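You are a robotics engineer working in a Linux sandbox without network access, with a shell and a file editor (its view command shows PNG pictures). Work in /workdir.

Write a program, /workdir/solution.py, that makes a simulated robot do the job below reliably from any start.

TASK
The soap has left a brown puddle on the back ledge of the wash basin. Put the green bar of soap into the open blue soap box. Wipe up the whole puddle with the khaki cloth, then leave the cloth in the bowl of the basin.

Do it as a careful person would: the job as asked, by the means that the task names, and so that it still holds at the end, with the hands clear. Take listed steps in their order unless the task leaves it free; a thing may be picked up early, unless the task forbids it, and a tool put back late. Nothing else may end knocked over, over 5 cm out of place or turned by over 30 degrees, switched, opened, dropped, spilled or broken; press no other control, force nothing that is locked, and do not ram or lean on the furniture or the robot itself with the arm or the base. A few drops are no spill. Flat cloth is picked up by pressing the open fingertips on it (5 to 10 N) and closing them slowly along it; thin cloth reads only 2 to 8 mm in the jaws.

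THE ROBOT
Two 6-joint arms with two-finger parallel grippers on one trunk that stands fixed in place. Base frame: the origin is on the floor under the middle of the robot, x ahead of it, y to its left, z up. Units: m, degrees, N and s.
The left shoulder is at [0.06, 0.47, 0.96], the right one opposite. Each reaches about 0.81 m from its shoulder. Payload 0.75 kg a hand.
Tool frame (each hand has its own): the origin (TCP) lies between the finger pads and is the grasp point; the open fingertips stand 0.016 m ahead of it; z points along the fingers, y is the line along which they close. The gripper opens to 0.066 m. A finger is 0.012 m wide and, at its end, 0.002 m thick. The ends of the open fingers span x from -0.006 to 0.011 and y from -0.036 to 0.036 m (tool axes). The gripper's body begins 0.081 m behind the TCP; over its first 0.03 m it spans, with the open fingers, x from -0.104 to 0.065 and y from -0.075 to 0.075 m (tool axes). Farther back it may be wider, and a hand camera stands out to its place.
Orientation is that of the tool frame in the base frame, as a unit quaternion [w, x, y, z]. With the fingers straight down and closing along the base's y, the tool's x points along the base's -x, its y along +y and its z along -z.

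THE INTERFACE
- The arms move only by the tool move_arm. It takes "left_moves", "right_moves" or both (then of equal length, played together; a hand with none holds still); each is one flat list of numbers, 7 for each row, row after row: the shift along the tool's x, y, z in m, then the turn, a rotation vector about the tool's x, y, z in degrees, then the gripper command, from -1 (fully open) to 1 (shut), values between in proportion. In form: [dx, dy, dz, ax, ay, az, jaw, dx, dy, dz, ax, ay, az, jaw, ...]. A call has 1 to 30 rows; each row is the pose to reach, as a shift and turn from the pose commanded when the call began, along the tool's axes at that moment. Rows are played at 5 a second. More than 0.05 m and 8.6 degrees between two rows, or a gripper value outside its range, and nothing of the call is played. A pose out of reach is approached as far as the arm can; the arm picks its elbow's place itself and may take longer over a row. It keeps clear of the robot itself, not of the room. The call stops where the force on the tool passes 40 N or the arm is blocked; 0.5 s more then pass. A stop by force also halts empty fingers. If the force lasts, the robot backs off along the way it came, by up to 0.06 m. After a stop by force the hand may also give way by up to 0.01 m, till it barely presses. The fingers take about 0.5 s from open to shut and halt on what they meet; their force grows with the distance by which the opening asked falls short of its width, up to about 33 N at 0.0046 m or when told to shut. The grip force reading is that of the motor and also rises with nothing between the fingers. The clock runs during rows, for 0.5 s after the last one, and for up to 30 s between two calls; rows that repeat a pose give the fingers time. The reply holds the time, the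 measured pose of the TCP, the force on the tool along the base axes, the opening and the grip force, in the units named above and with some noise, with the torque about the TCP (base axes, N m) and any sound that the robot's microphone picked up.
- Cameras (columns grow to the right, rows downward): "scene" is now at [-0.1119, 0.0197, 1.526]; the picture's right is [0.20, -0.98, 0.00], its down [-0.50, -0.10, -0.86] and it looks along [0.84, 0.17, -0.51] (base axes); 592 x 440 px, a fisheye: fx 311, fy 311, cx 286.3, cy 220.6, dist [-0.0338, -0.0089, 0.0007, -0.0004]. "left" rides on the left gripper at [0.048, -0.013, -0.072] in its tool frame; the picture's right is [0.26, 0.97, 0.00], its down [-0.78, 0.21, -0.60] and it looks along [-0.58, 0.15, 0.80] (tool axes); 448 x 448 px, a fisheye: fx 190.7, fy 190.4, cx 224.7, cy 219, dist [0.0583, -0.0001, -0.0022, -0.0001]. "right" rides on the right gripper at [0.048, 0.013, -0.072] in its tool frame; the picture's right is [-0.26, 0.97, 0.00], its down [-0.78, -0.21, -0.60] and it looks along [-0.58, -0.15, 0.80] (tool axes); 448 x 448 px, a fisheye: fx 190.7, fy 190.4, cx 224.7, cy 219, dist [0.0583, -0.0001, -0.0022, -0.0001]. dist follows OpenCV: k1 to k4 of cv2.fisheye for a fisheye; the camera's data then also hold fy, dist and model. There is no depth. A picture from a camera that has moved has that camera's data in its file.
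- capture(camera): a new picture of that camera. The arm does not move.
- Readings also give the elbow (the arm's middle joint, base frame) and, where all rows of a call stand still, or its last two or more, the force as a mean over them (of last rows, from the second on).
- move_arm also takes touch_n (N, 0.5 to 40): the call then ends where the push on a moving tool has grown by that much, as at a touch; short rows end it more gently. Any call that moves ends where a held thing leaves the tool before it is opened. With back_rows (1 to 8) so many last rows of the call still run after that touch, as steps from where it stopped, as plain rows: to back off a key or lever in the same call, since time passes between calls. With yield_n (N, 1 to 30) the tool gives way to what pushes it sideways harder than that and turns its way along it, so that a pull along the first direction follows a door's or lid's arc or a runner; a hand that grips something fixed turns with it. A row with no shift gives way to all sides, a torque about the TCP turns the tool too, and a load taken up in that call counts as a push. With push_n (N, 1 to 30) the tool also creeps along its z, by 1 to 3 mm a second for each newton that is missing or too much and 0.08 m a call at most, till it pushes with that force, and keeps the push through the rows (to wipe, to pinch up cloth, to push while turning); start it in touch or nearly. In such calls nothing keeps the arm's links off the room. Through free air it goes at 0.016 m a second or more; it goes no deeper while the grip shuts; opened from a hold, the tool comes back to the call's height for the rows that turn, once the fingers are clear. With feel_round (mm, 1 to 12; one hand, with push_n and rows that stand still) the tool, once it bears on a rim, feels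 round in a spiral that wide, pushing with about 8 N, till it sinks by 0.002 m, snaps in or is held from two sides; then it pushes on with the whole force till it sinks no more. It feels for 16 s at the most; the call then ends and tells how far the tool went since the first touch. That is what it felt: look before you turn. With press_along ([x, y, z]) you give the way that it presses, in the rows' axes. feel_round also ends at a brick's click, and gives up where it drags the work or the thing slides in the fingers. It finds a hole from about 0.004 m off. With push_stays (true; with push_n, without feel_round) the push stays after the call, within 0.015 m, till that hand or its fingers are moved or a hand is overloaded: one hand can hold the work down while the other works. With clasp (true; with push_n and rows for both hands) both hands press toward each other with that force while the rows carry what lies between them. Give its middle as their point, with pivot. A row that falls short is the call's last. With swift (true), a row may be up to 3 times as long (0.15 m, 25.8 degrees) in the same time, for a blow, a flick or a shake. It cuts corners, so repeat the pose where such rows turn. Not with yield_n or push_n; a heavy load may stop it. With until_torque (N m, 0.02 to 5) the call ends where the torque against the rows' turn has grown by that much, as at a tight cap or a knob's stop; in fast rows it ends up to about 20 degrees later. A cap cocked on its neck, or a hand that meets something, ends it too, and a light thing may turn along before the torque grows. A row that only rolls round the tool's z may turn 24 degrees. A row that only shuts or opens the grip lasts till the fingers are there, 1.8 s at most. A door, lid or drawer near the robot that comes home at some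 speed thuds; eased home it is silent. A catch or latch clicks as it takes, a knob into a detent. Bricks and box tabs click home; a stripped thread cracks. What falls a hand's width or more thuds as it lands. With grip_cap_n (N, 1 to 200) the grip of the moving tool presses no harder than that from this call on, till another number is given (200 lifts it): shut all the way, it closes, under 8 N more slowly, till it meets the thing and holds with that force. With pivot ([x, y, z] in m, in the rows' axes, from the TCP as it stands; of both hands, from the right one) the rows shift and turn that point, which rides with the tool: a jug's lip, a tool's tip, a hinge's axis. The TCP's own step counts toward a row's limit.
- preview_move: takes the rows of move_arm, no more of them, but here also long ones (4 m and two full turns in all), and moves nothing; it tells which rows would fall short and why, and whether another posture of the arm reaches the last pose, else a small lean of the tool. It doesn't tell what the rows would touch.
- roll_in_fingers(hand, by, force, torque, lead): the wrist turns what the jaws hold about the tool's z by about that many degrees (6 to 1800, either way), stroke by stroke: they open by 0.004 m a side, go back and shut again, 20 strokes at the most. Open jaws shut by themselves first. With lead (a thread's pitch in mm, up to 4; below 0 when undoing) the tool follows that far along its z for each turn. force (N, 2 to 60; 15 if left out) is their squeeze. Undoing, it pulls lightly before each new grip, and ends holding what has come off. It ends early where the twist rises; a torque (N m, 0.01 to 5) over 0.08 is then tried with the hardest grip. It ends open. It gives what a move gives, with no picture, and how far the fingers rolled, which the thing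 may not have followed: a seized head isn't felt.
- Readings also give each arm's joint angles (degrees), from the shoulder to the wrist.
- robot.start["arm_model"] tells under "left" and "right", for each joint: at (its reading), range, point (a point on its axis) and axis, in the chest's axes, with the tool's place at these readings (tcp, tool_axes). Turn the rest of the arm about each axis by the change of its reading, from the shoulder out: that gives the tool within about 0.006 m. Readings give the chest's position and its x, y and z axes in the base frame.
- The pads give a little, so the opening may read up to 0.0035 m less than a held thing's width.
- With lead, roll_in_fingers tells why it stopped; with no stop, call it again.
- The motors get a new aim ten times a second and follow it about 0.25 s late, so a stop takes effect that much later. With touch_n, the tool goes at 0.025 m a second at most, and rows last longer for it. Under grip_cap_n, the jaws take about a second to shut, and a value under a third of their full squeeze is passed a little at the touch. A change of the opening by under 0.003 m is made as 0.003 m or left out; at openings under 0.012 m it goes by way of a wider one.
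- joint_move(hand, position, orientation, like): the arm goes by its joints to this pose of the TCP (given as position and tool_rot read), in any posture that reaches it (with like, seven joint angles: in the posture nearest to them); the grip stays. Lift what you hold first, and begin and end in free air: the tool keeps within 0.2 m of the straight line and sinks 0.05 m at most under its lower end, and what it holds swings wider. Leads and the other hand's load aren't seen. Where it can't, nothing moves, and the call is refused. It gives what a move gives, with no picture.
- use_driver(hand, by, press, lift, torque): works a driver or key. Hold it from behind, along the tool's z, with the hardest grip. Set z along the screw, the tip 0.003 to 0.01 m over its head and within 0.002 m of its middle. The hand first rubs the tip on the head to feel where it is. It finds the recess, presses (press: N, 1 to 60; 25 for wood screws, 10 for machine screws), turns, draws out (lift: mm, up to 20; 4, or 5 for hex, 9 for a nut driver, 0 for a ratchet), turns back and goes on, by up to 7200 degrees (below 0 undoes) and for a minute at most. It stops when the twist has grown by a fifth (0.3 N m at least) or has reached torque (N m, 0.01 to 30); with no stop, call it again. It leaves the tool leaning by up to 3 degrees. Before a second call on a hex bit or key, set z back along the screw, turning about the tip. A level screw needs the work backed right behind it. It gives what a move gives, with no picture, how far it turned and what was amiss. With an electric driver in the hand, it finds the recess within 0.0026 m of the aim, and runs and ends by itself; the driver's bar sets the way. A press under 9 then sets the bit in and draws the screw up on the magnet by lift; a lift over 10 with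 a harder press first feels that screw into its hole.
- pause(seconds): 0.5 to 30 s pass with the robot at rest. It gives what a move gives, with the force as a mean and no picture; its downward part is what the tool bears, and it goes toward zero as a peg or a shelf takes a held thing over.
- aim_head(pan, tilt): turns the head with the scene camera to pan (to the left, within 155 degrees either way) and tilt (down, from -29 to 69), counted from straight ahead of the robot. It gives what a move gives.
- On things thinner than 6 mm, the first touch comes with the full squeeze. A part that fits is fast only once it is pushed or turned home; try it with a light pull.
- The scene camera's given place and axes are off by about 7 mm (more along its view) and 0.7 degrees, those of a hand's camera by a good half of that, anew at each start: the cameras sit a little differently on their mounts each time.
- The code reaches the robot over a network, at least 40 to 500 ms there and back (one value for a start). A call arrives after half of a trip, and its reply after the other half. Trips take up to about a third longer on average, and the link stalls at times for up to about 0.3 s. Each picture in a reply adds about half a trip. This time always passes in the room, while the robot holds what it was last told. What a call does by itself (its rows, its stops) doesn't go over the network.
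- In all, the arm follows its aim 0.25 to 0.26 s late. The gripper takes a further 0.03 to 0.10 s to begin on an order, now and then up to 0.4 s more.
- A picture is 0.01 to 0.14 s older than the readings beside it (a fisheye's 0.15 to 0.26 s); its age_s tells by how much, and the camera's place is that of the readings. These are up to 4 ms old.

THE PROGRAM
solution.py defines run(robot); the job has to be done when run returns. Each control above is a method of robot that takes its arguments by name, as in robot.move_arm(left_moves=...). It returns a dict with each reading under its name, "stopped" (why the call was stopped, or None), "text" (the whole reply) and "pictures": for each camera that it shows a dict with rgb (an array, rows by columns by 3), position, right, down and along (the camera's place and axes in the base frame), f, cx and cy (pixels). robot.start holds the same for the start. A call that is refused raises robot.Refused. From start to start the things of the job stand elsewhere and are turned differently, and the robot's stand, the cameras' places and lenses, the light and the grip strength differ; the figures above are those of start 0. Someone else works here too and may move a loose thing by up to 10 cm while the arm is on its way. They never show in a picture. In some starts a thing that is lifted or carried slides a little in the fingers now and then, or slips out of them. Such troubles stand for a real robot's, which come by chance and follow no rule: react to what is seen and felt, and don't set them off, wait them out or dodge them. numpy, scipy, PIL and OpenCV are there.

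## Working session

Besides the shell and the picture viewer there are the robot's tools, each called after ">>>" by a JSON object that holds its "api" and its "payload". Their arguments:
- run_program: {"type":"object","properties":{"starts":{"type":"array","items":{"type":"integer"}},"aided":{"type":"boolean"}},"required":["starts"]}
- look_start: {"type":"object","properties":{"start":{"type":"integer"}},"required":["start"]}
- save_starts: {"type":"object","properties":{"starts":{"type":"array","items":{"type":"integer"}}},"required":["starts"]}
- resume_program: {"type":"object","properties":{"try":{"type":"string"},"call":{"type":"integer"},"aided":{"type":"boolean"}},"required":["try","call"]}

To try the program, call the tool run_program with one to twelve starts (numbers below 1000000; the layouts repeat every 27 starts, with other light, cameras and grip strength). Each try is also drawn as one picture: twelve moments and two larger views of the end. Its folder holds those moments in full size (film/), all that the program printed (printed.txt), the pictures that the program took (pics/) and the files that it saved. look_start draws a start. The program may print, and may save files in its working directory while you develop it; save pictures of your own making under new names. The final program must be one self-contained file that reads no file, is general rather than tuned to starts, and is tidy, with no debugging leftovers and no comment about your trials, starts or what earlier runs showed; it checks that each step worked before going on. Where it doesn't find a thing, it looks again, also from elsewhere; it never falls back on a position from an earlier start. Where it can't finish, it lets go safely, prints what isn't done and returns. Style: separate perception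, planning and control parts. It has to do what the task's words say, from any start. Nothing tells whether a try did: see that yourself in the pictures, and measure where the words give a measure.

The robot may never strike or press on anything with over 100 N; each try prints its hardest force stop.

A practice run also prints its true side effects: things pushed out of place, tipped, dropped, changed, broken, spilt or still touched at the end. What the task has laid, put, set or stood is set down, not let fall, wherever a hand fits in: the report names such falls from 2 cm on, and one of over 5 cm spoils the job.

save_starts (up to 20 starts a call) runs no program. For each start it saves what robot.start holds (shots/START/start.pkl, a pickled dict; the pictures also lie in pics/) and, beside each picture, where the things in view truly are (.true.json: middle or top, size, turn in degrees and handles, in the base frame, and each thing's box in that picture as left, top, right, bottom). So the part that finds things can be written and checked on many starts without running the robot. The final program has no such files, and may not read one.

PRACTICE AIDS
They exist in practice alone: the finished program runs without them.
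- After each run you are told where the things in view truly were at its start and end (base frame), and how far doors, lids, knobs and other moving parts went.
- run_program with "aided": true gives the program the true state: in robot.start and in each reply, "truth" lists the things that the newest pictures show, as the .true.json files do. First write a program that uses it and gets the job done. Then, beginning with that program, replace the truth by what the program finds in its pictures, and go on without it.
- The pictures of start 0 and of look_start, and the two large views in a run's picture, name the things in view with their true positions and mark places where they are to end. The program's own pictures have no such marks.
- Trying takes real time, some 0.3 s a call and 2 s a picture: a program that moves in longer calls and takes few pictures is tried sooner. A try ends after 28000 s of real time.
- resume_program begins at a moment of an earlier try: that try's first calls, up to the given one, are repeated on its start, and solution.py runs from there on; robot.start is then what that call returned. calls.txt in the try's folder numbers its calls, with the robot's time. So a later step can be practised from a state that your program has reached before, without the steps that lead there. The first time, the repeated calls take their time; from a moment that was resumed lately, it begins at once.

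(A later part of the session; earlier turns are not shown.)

View /workdir/dev/a.png

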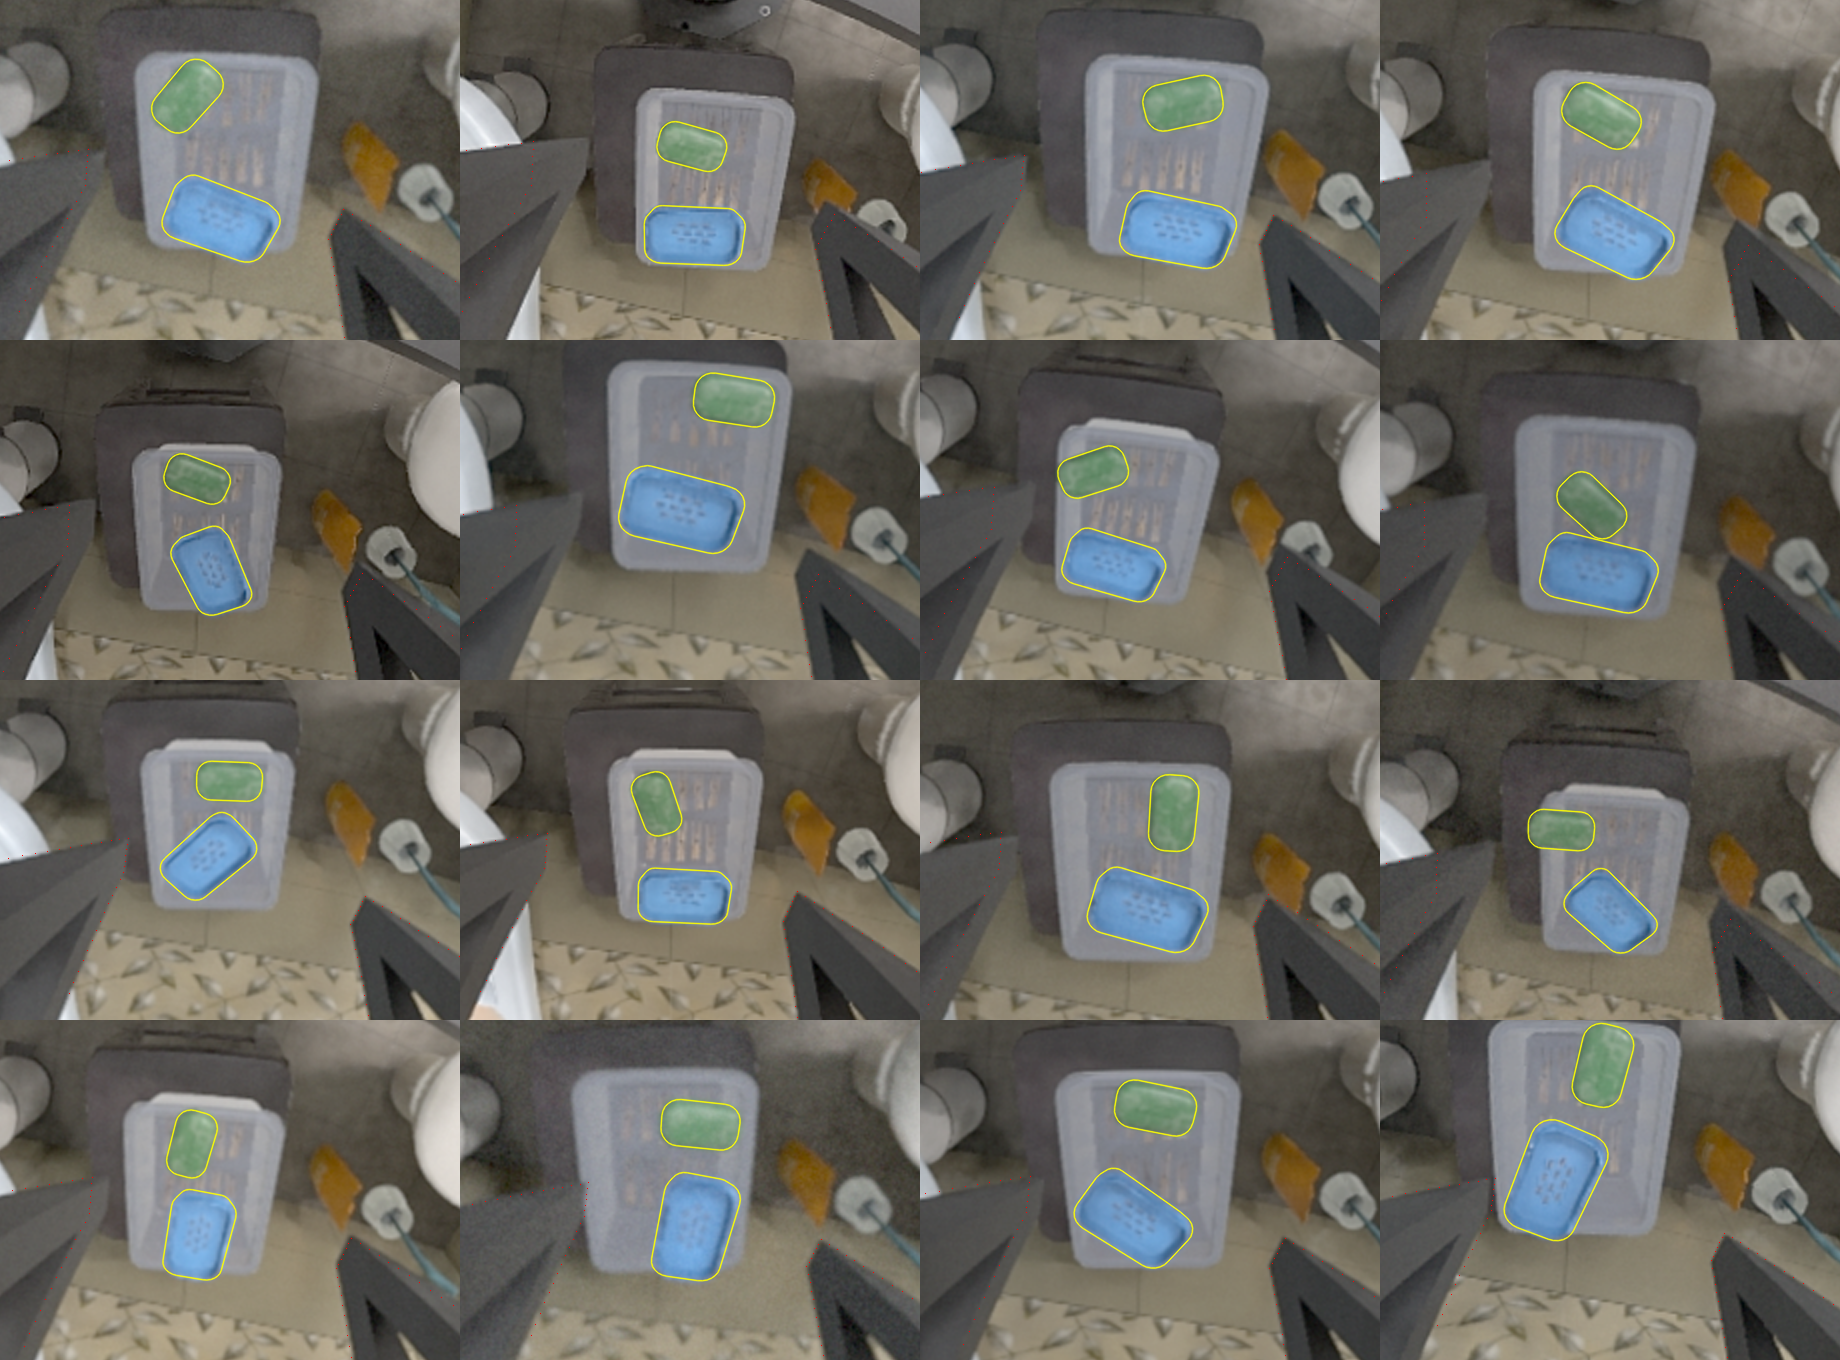

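```bash
cd /workdir; ls; ls dev runs; cat dev/p0_head.py dev/p1_perc.py
```

```text
dev
pics
runs
shots
solution.py
start0
dev:
a.png
b.png
col.py
e1.py
e2.py
e3.py
e4.py
e5.py
explib.py
fing.py
fing2.py
fr.py
geo.py
kin.py
meas.py
ov.py
p0_head.py
p1_perc.py
perc.py
show.py
t1.py
t2.py
tint.py

runs:
003_start0
004_start0
005_start2
006_start2
007_start2
008_start0
008_start4
"""Put the soap into its box, wipe up the puddle and leave the cloth in the bowl.

The left hand moves the soap, the right hand works with the cloth. The file has three parts:
perception (pictures to poses), planning (poses to reachable, clear hand poses) and control.
Lengths are in metres and angles in radians unless a name or a comment says otherwise.
"""
from dataclasses import dataclass

import cv2
import numpy as np
from scipy.ndimage import map_coordinates
from scipy.optimize import least_squares, minimize
from scipy.spatial.transform import Rotation

UP = np.array([0.0, 0.0, 1.0])

# The gripper, in tool axes.
FULL_OPENING = 0.066
FINGERTIP = np.array([0.006, 0.0, 0.016])
FINGER_OUTLINE = np.array([[0.0163, 0.0537, -0.019], [0.011, 0.033, 0.016],
                           [0.001, 0.033, 0.016], [-0.011, 0.036, -0.019]])

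# The things: length, width and height.
SOAP_SIZE = np.array([0.081, 0.049, 0.026])
BOX_SIZE = np.array([0.130, 0.082, 0.023])
BOX_FLOOR = np.array([0.104, 0.058])
BOX_FLOOR_DEPTH = 0.008

# The basin, in its own frame: origin on the ledge at the middle of the wall, x into the wall.
LEDGE_HEIGHT = 0.85
LEDGE_DEPTH = 0.115
BASIN_HALF_WIDTH = 0.28
BASIN_DEPTH = 0.44
BOWL_MIDDLE = np.array([-0.235, 0.0, -0.084])


class Unfinished(Exception):
    """A step could not be done."""


def turn_z(angle):
    return Rotation.from_rotvec(angle * UP).as_matrix()


def wrap(angle, period=2 * np.pi):
    return (angle + period / 2) % period - period / 2


@dataclass
class Pose:
    """A frame: its origin and its axes (as columns) in the base frame."""
    p: np.ndarray
    R: np.ndarray

    def to_base(self, points):
        return np.asarray(points) @ self.R.T + self.p

    def to_own(self, points):
        return (np.asarray(points) - self.p) @ self.R

    def shifted(self, shift):
        return Pose(self.p + shift, self.R)

    def compose(self, inner):
        return Pose(self.to_base(inner.p), self.R @ inner.R)

    def relative(self, other):
        return Pose(self.to_own(other.p), self.R.T @ other.R)

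    def turn_to(self, other):
        return Rotation.from_matrix(self.R.T @ other.R).as_rotvec()

    def towards(self, other, part):
        turn = Rotation.from_rotvec(part * self.turn_to(other)).as_matrix()
        return Pose(self.p + part * (other.p - self.p), self.R @ turn)

    @property
    def yaw(self):
        return np.arctan2(self.R[1, 0], self.R[0, 0])


# ======================================================================================
# Perception
# ======================================================================================

def camera_pose(picture):
    axes = np.array([picture["right"], picture["down"], picture["along"]], float).T
    return Pose(np.array(picture["position"], float), Rotation.from_matrix(axes).as_matrix())


def white_of(picture):
    """The colour of the brightest white in a picture."""
    pixels = np.asarray(picture["rgb"], np.float32).reshape(-1, 3)
    level = pixels.min(axis=1)
    return pixels[level >= np.percentile(level, 98)].mean(axis=0)


class View:
    """A white-balanced fisheye picture with its camera, and the hand's pose if it rides on one."""

    def __init__(self, picture, white, camera=None, tool=None, opening=FULL_OPENING):
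        self.rgb = np.asarray(picture["rgb"], np.float32) * np.float32(white.mean() / white)
        self.camera = camera or camera_pose(picture)
        self.tool, self.opening = tool, opening
        self.focal = np.array([picture["f"], picture.get("fy", picture["f"])], float)
        self.centre = np.array([picture["cx"], picture["cy"]], float)
        self.angles = np.linspace(0.0, 1.7, 400)
        self.radii = self.angles * np.polyval([*picture["dist"][::-1], 1.0], self.angles ** 2)

    def project(self, points):
        local = self.camera.to_own(points)
        off_axis = np.maximum(np.hypot(local[..., 0], local[..., 1]), 1e-9)
        radius = np.interp(np.arctan2(off_axis, local[..., 2]), self.angles, self.radii)
        return self.centre + self.focal * local[..., :2] * (radius / off_axis)[..., None]

    def rays(self, pixels):
        flat = (np.asarray(pixels, float) - self.centre) / self.focal
        radius = np.maximum(np.linalg.norm(flat, axis=-1, keepdims=True), 1e-9)
        angle = np.interp(radius, self.radii, self.angles)
        return np.concatenate([flat * np.sin(angle) / radius, np.cos(angle)], -1) @ self.camera.R.T

    def at_height(self, pixels, height):
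        rays = self.rays(pixels)
        return self.camera.p + rays * (height - self.camera.p[2]) / np.minimum(rays[..., 2:], -0.05)

    def sample(self, image, points):
        """The image's values where a 2-D array of points appears."""
        pixels = self.project(points).astype(np.float32)
        return cv2.remap(image, pixels[..., 0], pixels[..., 1], cv2.INTER_LINEAR)

    def log_colours(self, blur):
        return np.log(cv2.GaussianBlur(self.rgb, (0, 0), blur) + 6.0).transpose(2, 0, 1)

    def blind(self):
        """The pixels that show no room: the picture's edge, the lens's rim and the fingers."""
        mask = np.ones(self.rgb.shape[:2], np.uint8)
        mask[1:-1, 1:-1] = 0
        if self.tool is not None:
            rows, columns = np.indices(mask.shape)
            mask |= np.hypot(columns - self.centre[0], rows - self.centre[1]) > 0.485 * len(mask)
            for side in (1, -1):
                outline = finger_outline(side, self.opening, length=2.2)
                pixels = self.project(self.tool.to_base(outline))
                cv2.fillPoly(mask, [np.round(pixels).astype(np.int32)], 1)
        return mask > 0


def grow(mask, radius):
    disc = cv2.getStructuringElement(cv2.MORPH_ELLIPSE, (2 * radius + 1, 2 * radius + 1))
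    return cv2.dilate(mask.astype(np.uint8), disc) > 0


def shrink(mask, radius):
    return ~grow(~mask, radius)


def blobs(mask, least):
    """The connected parts of a mask that have at least so many pixels, the largest first."""
    _, labels, stats, _ = cv2.connectedComponentsWithStats(mask.astype(np.uint8))
    areas = stats[1:, cv2.CC_STAT_AREA]
    return [labels == k + 1 for k in np.argsort(-areas) if areas[k] >= least]


# ---- Where a hand's camera truly sits ----

def finger_outline(side, opening, length=1.0):
    """Points round a fingertip: along its outer edge, across its end, back along its inner edge."""
    outer, tip_front, tip_back, inner = FINGER_OUTLINE
    points = np.vstack([np.linspace(tip_front + length * (outer - tip_front), tip_front, 14)[:-1],
                        np.linspace(tip_front, tip_back, 7)[:-1],
                        np.linspace(tip_back, tip_back + length * (inner - tip_back), 14)])
    return (points - [0.0, (FULL_OPENING - opening) / 2, 0.0]) * [1, side, 1]


def mount_error(views):
    """The camera's shift from its given place (tool axes), told by the outline of the fingers."""
    probes = []
    for view in views:
        grey = cv2.GaussianBlur(view.rgb.mean(axis=2), (0, 0), 1.0)
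        for side in (1, -1):
            outline = view.tool.to_base(finger_outline(side, view.opening, length=0.8))
            steps = np.diff(view.project(outline), axis=0)
            outward = side * steps[:, ::-1] * [-1, 1] / np.linalg.norm(steps, axis=1)[:, None]
            probes.append((view, grey, (outline[1:] + outline[:-1]) / 2, outward))

    def contrast(shifts):
        total = 0.0
        for view, grey, points, outward in probes:
            pixels = view.project(points - (shifts @ view.tool.R.T)[:, None])
            outside, inside = (map_coordinates(grey, (pixels + way * outward)[..., ::-1].T, order=1)
                               for way in (1.2, -1.2))
            total += np.arcsinh((outside - inside) / 8.0).mean(axis=0)
        return total / len(probes)

    across, along = np.linspace(-0.011, 0.011, 23), np.linspace(-0.016, 0.016, 13)
    grid = np.stack(np.meshgrid(across, across, along), -1).reshape(-1, 3)
    grid = grid @ views[0].tool.relative(views[0].camera).R.T
    best = grid[np.argmax(contrast(grid))]
    simplex = best + np.vstack([np.zeros(3), 0.001 * np.eye(3)])
    return minimize(lambda shift: -contrast(shift[None])[0], best, method="Nelder-Mead",
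                    options={"initial_simplex": simplex, "xatol": 5e-5}).x


# ---- The soap and its box: convex bodies fitted to their coloured outlines ----

def rounded_rectangle(length, width, radius, height):
    angles = (np.arange(4)[:, None] + np.linspace(0.0, 1.0, 7)).ravel() * np.pi / 2
    corners = np.repeat([[1, 1], [-1, 1], [-1, -1], [1, -1]], 7, axis=0)
    flat = corners * [length / 2 - radius, width / 2 - radius]
    flat = flat + radius * np.column_stack([np.cos(angles), np.sin(angles)])
    return np.column_stack([flat, np.full(len(flat), height)])


def soap_body(corner=0.018, edge=0.012):
    length, width, height = SOAP_SIZE
    rings = []
    for angle in np.linspace(0.0, np.pi / 2, 5):
        inset = edge * (1 - np.cos(angle))
        level = height / 2 - edge * (1 - np.sin(angle))
        rings += [rounded_rectangle(length - 2 * inset, width - 2 * inset, corner - inset, z)
                  for z in (level, -level)]
    return np.vstack(rings)


def box_body(corner=0.022, taper=0.006):
    length, width, height = BOX_SIZE
    return np.vstack([rounded_rectangle(length, width, corner, height / 2),
                      rounded_rectangle(length - 2 * taper, width - 2 * taper, corner - taper,
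                                        -height / 2)])


BODIES = {"soap": soap_body(), "box": box_body()}


def colour_masks(view):
    red, green, blue = view.log_colours(0.8)
    return {"soap": green - np.maximum(red, blue) > 0.15,
            "box": np.minimum((blue - red) / 2, blue - green) > 0.21}


def outline_gaps(view, body, pose, rays):
    """How far (pixels) each ray passes outside the body's outline; below 0 it is inside."""
    axis = rays.mean(axis=0)
    frame = np.linalg.svd(axis[None])[2]
    frame *= np.sign(frame[0] @ axis)
    seen, corners = rays @ frame.T, (pose.to_base(body) - view.camera.p) @ frame.T
    seen, corners = (v[:, 1:] / np.maximum(v[:, :1], 1e-3) for v in (seen, corners))
    hull = corners[cv2.convexHull(corners.astype(np.float32), returnPoints=False)[:, 0]]
    edges = np.roll(hull, -1, axis=0) - hull
    normals = edges[:, ::-1] * [1, -1] / np.maximum(np.linalg.norm(edges, axis=1), 1e-12)[:, None]
    return (seen @ normals.T - (hull * normals).sum(axis=1)).max(axis=1) * view.focal[0]


def fit_body(view, body, rays, guess, height_play, tilt_play):
    """The pose near a guess whose outline runs through the rays, and the misfit in pixels."""
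    def pose_of(x):
        tilt = Rotation.from_rotvec([x[4], x[5], 0.0]).as_matrix()
        return Pose(guess.p + x[:3], guess.R @ turn_z(x[3]) @ tilt)

    def residuals(x, softness):
        gaps = outline_gaps(view, body, pose_of(x), rays)
        gaps = np.sign(gaps) * softness * np.sqrt(np.log1p((gaps / softness) ** 2))
        priors = x / [0.1, 0.1, height_play, 1.0, tilt_play, tilt_play]
        return np.concatenate([gaps * np.sqrt(25 / len(rays)), priors])

    x = np.zeros(6)
    for softness in (12.0, 1.5):
        x = least_squares(residuals, x, args=(softness,), x_scale=[0.01] * 3 + [0.2] * 3,
                          ftol=1e-4, max_nfev=25).x
    pose = pose_of(x)
    return pose, np.minimum(np.abs(outline_gaps(view, body, pose, rays)), 8.0).mean()


def level_guess(view, body, mask, height):
    """A level pose from the mask's middle and long axis; its size tells the height if need be."""
    pixels = np.argwhere(mask)[:, ::-1]
    if height is None:
        spread = view.at_height(pixels, view.camera.p[2] - 1.0)[:, :2].astype(np.float32)
        area = cv2.contourArea(cv2.convexHull(body[:, :2].astype(np.float32)))
        height = view.camera.p[2] - np.sqrt(area / max(cv2.contourArea(cv2.convexHull(spread)), 1e-6))
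    points = view.at_height(pixels, height)
    long_axis = np.linalg.eigh(np.cov(points[:, :2].T))[1][:, 1]
    return Pose(points.mean(axis=0), turn_z(np.arctan2(long_axis[1], long_axis[0])))


def find_body(view, name, last=None, height_play=0.02, tilt_play=0.1):
    """The pose of the soap or the box, or None. `last` is where it was believed to be."""
    masks, body = colour_masks(view), BODIES[name]
    blind = view.blind()
    parts = blobs(masks.pop(name) & ~blind, 40)
    if not parts:
        return None
    near = grow(parts[0], 60 if view.tool is not None else 3)
    mask = np.any([part for part in parts if (part & near).any()], axis=0)
    hidden = blind
    for other in blobs(masks.popitem()[1], 40):
        hidden = hidden | other
    contours = cv2.findContours(grow(mask, 1).astype(np.uint8), cv2.RETR_EXTERNAL,
                                cv2.CHAIN_APPROX_NONE)[0]
    filled = cv2.drawContours(np.zeros(mask.shape, np.uint8), contours, -1, 1, -1) > 0
    filled = shrink(filled, 1)
    rim = grow(filled, 1) & ~shrink(filled, 1) & ~grow(hidden, 4)
    if rim.sum() < 40:
        return None
    pixels = np.argwhere(rim)[:, ::-1]
    rays = view.rays(pixels[::max(1, len(pixels) // 300)])
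    guesses = [level_guess(view, body, mask, None if last is None else last.p[2])]
    if last is None:
        height_play = 0.1
    else:
        guesses.insert(0, last)
    guesses.append(Pose(guesses[-1].p, guesses[-1].R @ turn_z(np.pi / 2)))
    best, least = None, 2.0
    for guess in guesses:
        pose, misfit = fit_body(view, body, rays, guess, height_play, tilt_play)
        if misfit < least:
            best, least = pose, misfit
        if least < 0.9:
            break
    return best


# ---- The basin, the cloth and the puddle ----

def basin_outline_distance(points):
    """About how far points (basin frame) lie outside the basin's outline; below 0 inside."""
    x, y = points[..., 0], np.abs(points[..., 1])
    straight, bow = 0.22, BASIN_DEPTH - 0.22
    front = np.maximum(-x - straight, 0.0)
    reach = ((front / bow) ** 2.8 + (y / BASIN_HALF_WIDTH) ** 2.8) ** (1 / 2.8)
    return np.maximum(x, (reach - 1) * np.where(front > y, bow, BASIN_HALF_WIDTH))


def grid(x_range, y_range, step, height):
    x, y = np.meshgrid(np.arange(*x_range, step), np.arange(*y_range, step), indexing="ij")
    return np.stack([x, y, np.full_like(x, height)], axis=-1)


def find_basin(view):
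    """The basin's frame, from matching its outline to the white in a view from above, or None."""
    step = 0.003
    red, green, blue = view.log_colours(0.6)
    bright = np.percentile(blue, 98)
    white = (np.abs(red - blue) < 0.2) & (blue > bright - 0.55)
    floor_plan = grid((0.0, 1.05), (-0.95, 0.6), step, LEDGE_HEIGHT)
    seen = view.sample(white.astype(np.float32), floor_plan)
    around = grid((-0.52, 0.09), (-0.37, 0.37), step, 0.0)
    best, most = None, 0.4
    for yaw in np.radians(np.arange(-14.0, 14.1, 1.0)):
        own = around @ turn_z(yaw)
        distance = basin_outline_distance(own)
        weight = np.where(own[..., 0] > -0.28, 1.0, 0.2) * (np.abs(distance) < 0.02)
        template = np.float32(-np.sign(distance) * weight / (weight.sum() / 2))
        _, score, _, (column, row) = cv2.minMaxLoc(cv2.matchTemplate(seen, template, cv2.TM_CCORR))
        if score > most:
            best, most = Pose(floor_plan[row, column] - around[0, 0], turn_z(yaw)), score
    return best
```

```bash
cd /workdir; cat dev/kin.py dev/explib.py dev/geo.py dev/t2.py dev/show.py dev/tint.py
```

```text
import numpy as np
from scipy.spatial.transform import Rotation as Rot
class Kin:
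    def __init__(s, model, chest=(0,0,0.96)):
        s.at=np.radians(model['at']); s.rng=np.radians(model['range'])
        s.pt=np.array(model['point'])+chest; s.ax=np.array(model['axis'])
        s.tcp=np.array(model['tcp'])+chest
        s.R=Rot.from_matrix(np.array(model['tool_axes']).T).as_matrix()
    def fk(s,q):
        R=np.eye(3); t=np.zeros(3); pts=[]; axs=[]
        for i in range(7):
            pts.append(R@s.pt[i]+t); axs.append(R@s.ax[i])
            Ri=Rot.from_rotvec(s.ax[i]*(q[i]-s.at[i])).as_matrix()
            t=t+R@(s.pt[i]-Ri@s.pt[i]); R=R@Ri
        return R@s.tcp+t, R@s.R, np.array(pts), np.array(axs)
    def ik(s,p,R,q0=None):
        q=s.at.copy() if q0 is None else q0.copy()
        for _ in range(80):
            pp,RR,pts,axs=s.fk(q)
            e=np.r_[p-pp,0.2*Rot.from_matrix(R@RR.T).as_rotvec()]
            if np.linalg.norm(e)<1e-4: break
            J=np.vstack([np.cross(axs,pp-pts).T,0.2*axs.T])
            dq=J.T@np.linalg.solve(J@J.T+1e-4*np.eye(6),e)
            q=np.clip(q+dq*min(1,0.3/np.abs(dq).max()),s.rng[:,0],s.rng[:,1])
        return q,np.linalg.norm(e)
def tool(yaw,tilt=0,az=None):
    az=yaw if az is None else az
    D=np.diag([-1.,1,-1])
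    a=np.radians(az)
    return Rot.from_rotvec(np.radians(tilt)*np.array([np.sin(a),-np.cos(a),0])).as_matrix()@Rot.from_euler('z',yaw,degrees=True).as_matrix()@D
import numpy as np, pickle, time
from scipy.spatial.transform import Rotation as Rot
np.set_printoptions(precision=4,suppress=True,linewidth=200)
def tool(yaw,tilt=0,az=None):
    az=yaw if az is None else az
    a=np.radians(az)
    return Rot.from_rotvec(np.radians(tilt)*np.array([np.sin(a),-np.cos(a),0])).as_matrix()@Rot.from_euler('z',yaw,degrees=True).as_matrix()@np.diag([-1.,1,-1])
LOG=[]
class Arm:
    def __init__(s,robot,side,jaw=-1):
        s.robot=robot; s.side=side; s.r=robot.start; s.jaw=jaw
    @property
    def p(s): return np.array(s.r[s.side+'_position'])
    @property
    def R(s):
        w,x,y,z=s.r[s.side+'_tool_rot']; return Rot.from_quat([x,y,z,w]).as_matrix()
    def show(s,tag):
        r=s.r; k=s.side
        print(tag,'t',r['time'],'p',s.p,'z',s.R[:,2].round(3),'y',s.R[:,1].round(3),'F',r[k+'_contact_force'],'o',r[k+'_opening'],'g',r[k+'_grasp_force'],'q',r[k+'_joint angles'],'stop',(r['stopped'] or '')[:90])
        LOG.append((tag,{a:b for a,b in r.items() if a!='pictures'}))
    def rows(s,rows,tag='',**kw):
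        s.r=s.robot.move_arm(**{s.side+'_moves':[float(v) for v in np.ravel(rows)]},**kw); s.jaw=rows[-1][6]; s.show(tag); return s.r
    def by(s,d,rv=(0,0,0),step=0.03,ang=7,jaw=None,hold=0,tag='',**kw):
        d=np.array(d,float); rv=np.array(rv,float)
        n=int(max(1,np.ceil(np.linalg.norm(d)/step),np.ceil(np.linalg.norm(rv)/ang)))
        j=s.jaw if jaw is None else jaw
        rows=[[*(d*min(1,k/n)),*(rv*min(1,k/n)),j] for k in range(1,n+1+hold)]
        return s.rows(rows,tag,**kw)
    def shift(s,d,**kw): return s.by(s.R.T@np.array(d,float),**kw)
    def goto(s,p,R=None,**kw):
        R=s.R if R is None else R
        return s.by(s.R.T@(np.array(p)-s.p),Rot.from_matrix(s.R.T@R).as_rotvec(degrees=True),**kw)
    def cap(s,cam=None):
        r=s.robot.capture(camera=cam or s.side); LOG.append(('cap',{a:b for a,b in r.items() if a!='pictures'})); return r['pictures'][cam or s.side]
def dump(): pickle.dump(LOG,open('log.pkl','wb'))
def cloth(r):
    for o in r.get('truth',[]):
        if 'khaki' in o['name'] or 'pud' in o['name'] or 'spill' in o['name']: print('   ',{k:v for k,v in o.items() if k not in('box','own_corners','name')})
import numpy as np, cv2, pickle, json
def project(cam, P):
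    P=np.asarray(P,float)
    d=P-np.asarray(cam['position'])
    x=d@np.asarray(cam['right']); y=d@np.asarray(cam['down']); z=d@np.asarray(cam['along'])
    r=np.hypot(x,y); th=np.arctan2(r,z); k=cam['dist']
    td=th*(1+k[0]*th**2+k[1]*th**4+k[2]*th**6+k[3]*th**8)
    s=td/np.maximum(r,1e-9)
    return np.stack([cam['cx']+cam['f']*x*s, cam['cy']+cam['fy']*y*s],-1)
def rays(cam, uv):
    uv=np.asarray(uv,float)
    x=(uv[...,0]-cam['cx'])/cam['f']; y=(uv[...,1]-cam['cy'])/cam['fy']
    td=np.hypot(x,y); th=td.copy(); k=cam['dist']
    for _ in range(8):
        f=th*(1+k[0]*th**2+k[1]*th**4+k[2]*th**6+k[3]*th**8)-td
        df=1+3*k[0]*th**2+5*k[1]*th**4+7*k[2]*th**6+9*k[3]*th**8
        th=th-f/df
    s=np.sin(th)/np.maximum(td,1e-9)
    return (x*s)[...,None]*np.asarray(cam['right'])+(y*s)[...,None]*np.asarray(cam['down'])+np.cos(th)[...,None]*np.asarray(cam['along'])
def onz(cam,uv,z):
    r=rays(cam,uv); p=np.asarray(cam['position'])
    return p+r*((z-p[2])/r[...,2])[...,None]
def ortho(cam,z,xr,yr,res=0.001,grid=0.05):
    xs=np.arange(xr[1],xr[0],-res); ys=np.arange(yr[1],yr[0],-res)
    X,Y=np.meshgrid(xs,ys,indexing='ij')
    uv=project(cam,np.stack([X,Y,np.full_like(X,z)],-1)).astype(np.float32)
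    im=cv2.remap(cam['rgb'],uv[...,0],uv[...,1],cv2.INTER_CUBIC)
    if grid:
        for x in np.arange(np.ceil(xr[0]/grid)*grid,xr[1],grid):
            r=int(round((xr[1]-x)/res)); 
            if r<im.shape[0]: im[r,::4]=(255,0,0)
            cv2.putText(im,'%.2f'%x,(0,r-2),0,0.4,(255,255,0),1)
        for y in np.arange(np.ceil(yr[0]/grid)*grid,yr[1],grid):
            c=int(round((yr[1]-y)/res)); 
            if c<im.shape[1]: im[::4,c]=(255,0,0)
            cv2.putText(im,'%.2f'%y,(c+2,12),0,0.4,(255,255,0),1)
    return im
def load(i): return pickle.load(open(f'/workdir/shots/{i}/start.pkl','rb'))
def truth(i):
    d={}
    for c in ['scene','left','right']:
        for o in json.load(open(f'/workdir/shots/{i}/pics/000_{c}.true.json'))['things']: d[o['name']]=o
    return d
def loadpic(path):
    path=path[:-4] if path.endswith('.png') else path
    c=json.load(open(path+'.json'))
    c={k:(np.array(v) if isinstance(v,list) else v) for k,v in c.items()}
    c['rgb']=cv2.imread(path+'.png')[...,::-1].copy()
    return c
def save(path,im): cv2.imwrite(path,np.ascontiguousarray(im[...,::-1]))
def tile(ims,n):
    h=max(i.shape[0] for i in ims); w=max(i.shape[1] for i in ims)
    ims=[np.pad(i,((0,h-i.shape[0]),(0,w-i.shape[1]),(0,0))) for i in ims]
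    while len(ims)%n: ims.append(np.zeros_like(ims[0]))
    return np.vstack([np.hstack(ims[i:i+n]) for i in range(0,len(ims),n)])
import time,geo
from perc import *
np.set_printoptions(precision=1,suppress=True,linewidth=200)
def toolpose(s,side):
    w,x,y,z=s[side+'_tool_rot']; return Pose(np.array(s[side+'_position']),Rotation.from_quat([x,y,z,w]).as_matrix())
ims=[]
for i in range(27):
    s=geo.load(i); T=geo.truth(i); out='%2d'%i
    t0=time.time()
    for side in['right','left']:
        pic=s['pictures'][side]; v=View(pic,white_of(pic),tool=toolpose(s,side))
        m=mount_error([v]); out+=' %s'%(m*1000)
    v.camera=v.camera.shifted(v.tool.R@m)
    if i<16:
        S=2; im=cv2.resize(np.clip((v.rgb/255.)**0.6*255,0,255).astype(np.uint8),None,fx=S,fy=S,interpolation=cv2.INTER_CUBIC)
        for sy in(1,-1):
            for u in (v.project(v.tool.to_base(finger_outline(sy,0.066)))+0.5)*S-0.5: im[int(round(u[1])),int(round(u[0]))]=(255,0,0)
    t1=time.time()
    for n,tn in(('soap','bar of soap'),('box','soap box')):
        P=find_body(v,n)
        out+=' | '+(' none' if P is None else '%s %5.1f'%((P.p-T[tn]['centre'])*1000,np.degrees(wrap(P.yaw-np.radians(T[tn]['yaw']),np.pi))))
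        if i<16 and P is not None:
            h=cv2.convexHull(((v.project(P.to_base(BODIES[n]))+0.5)*S-0.5).astype(np.float32)); cv2.polylines(im,[np.round(h*8).astype(np.int32)],True,(255,255,0),1,cv2.LINE_AA,3)
    if i<16: ims.append(im[90*S:260*S,110*S:340*S])
    t2=time.time()
    pic=s['pictures']['scene']; B=find_basin(View(pic,white_of(pic)))
    out+=' | B '+('none' if B is None else '%s %.0f'%((B.to_base(BOWL_MIDDLE)-T['wash basin']['top'])[:2]*1000,np.degrees(B.yaw)))
    print(out,'t %.1f %.1f %.1f'%(t1-t0,t2-t1,time.time()-t2))
geo.save('a.png',geo.tile(ims,4))
import sys,glob
from geo import *
d=sorted(glob.glob('/workdir/runs/%s*'%sys.argv[1]))[-1]
fs=[f for f in sorted(glob.glob(d+'/pics/*.png')) if '/000_' not in f]
n=int(sys.argv[2]) if len(sys.argv)>2 else 4
S=float(sys.argv[3]) if len(sys.argv)>3 else 1
if len(sys.argv)>4: fs=eval('fs['+sys.argv[4]+']')
ims=[]
for f in fs:
    im=loadpic(f)['rgb']
    im=im[:int(sys.argv[5])] if len(sys.argv)>5 else im
    if 'scene' in f: im=np.clip(im[:,72:520]*1.6,0,255).astype(np.uint8)
    im=cv2.resize(im,None,fx=S,fy=S,interpolation=cv2.INTER_CUBIC)
    cv2.putText(im,f.split('/')[-1][:-4],(2,14),0,0.5,(255,255,0),1); ims.append(im)
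save('/workdir/dev/a.png',tile(ims,n))
from geo import *
import sys
def tint(rgb,s=1.5):
    f=cv2.GaussianBlur(rgb.astype(np.float32),(0,0),s)+2
    return np.log(f[...,0]/f[...,2])
def vis(rgb,span=0.15):
    t=tint(rgb); g=rgb.mean(-1)
    ref=np.median(t[g>np.percentile(g,80)])
    v=np.clip((t-ref)/span*128+100,0,255).astype(np.uint8)
    return cv2.applyColorMap(v,cv2.COLORMAP_JET)[...,::-1]
if __name__=='__main__':
    ims=[]
    for f in sys.argv[1:]:
        c=loadpic(f); im=c['rgb'][:300]
        ims.append(cv2.resize(np.vstack([im,vis(im)]),None,fx=1.3,fy=1.3))
    save('a.png',tile(ims,3))
```

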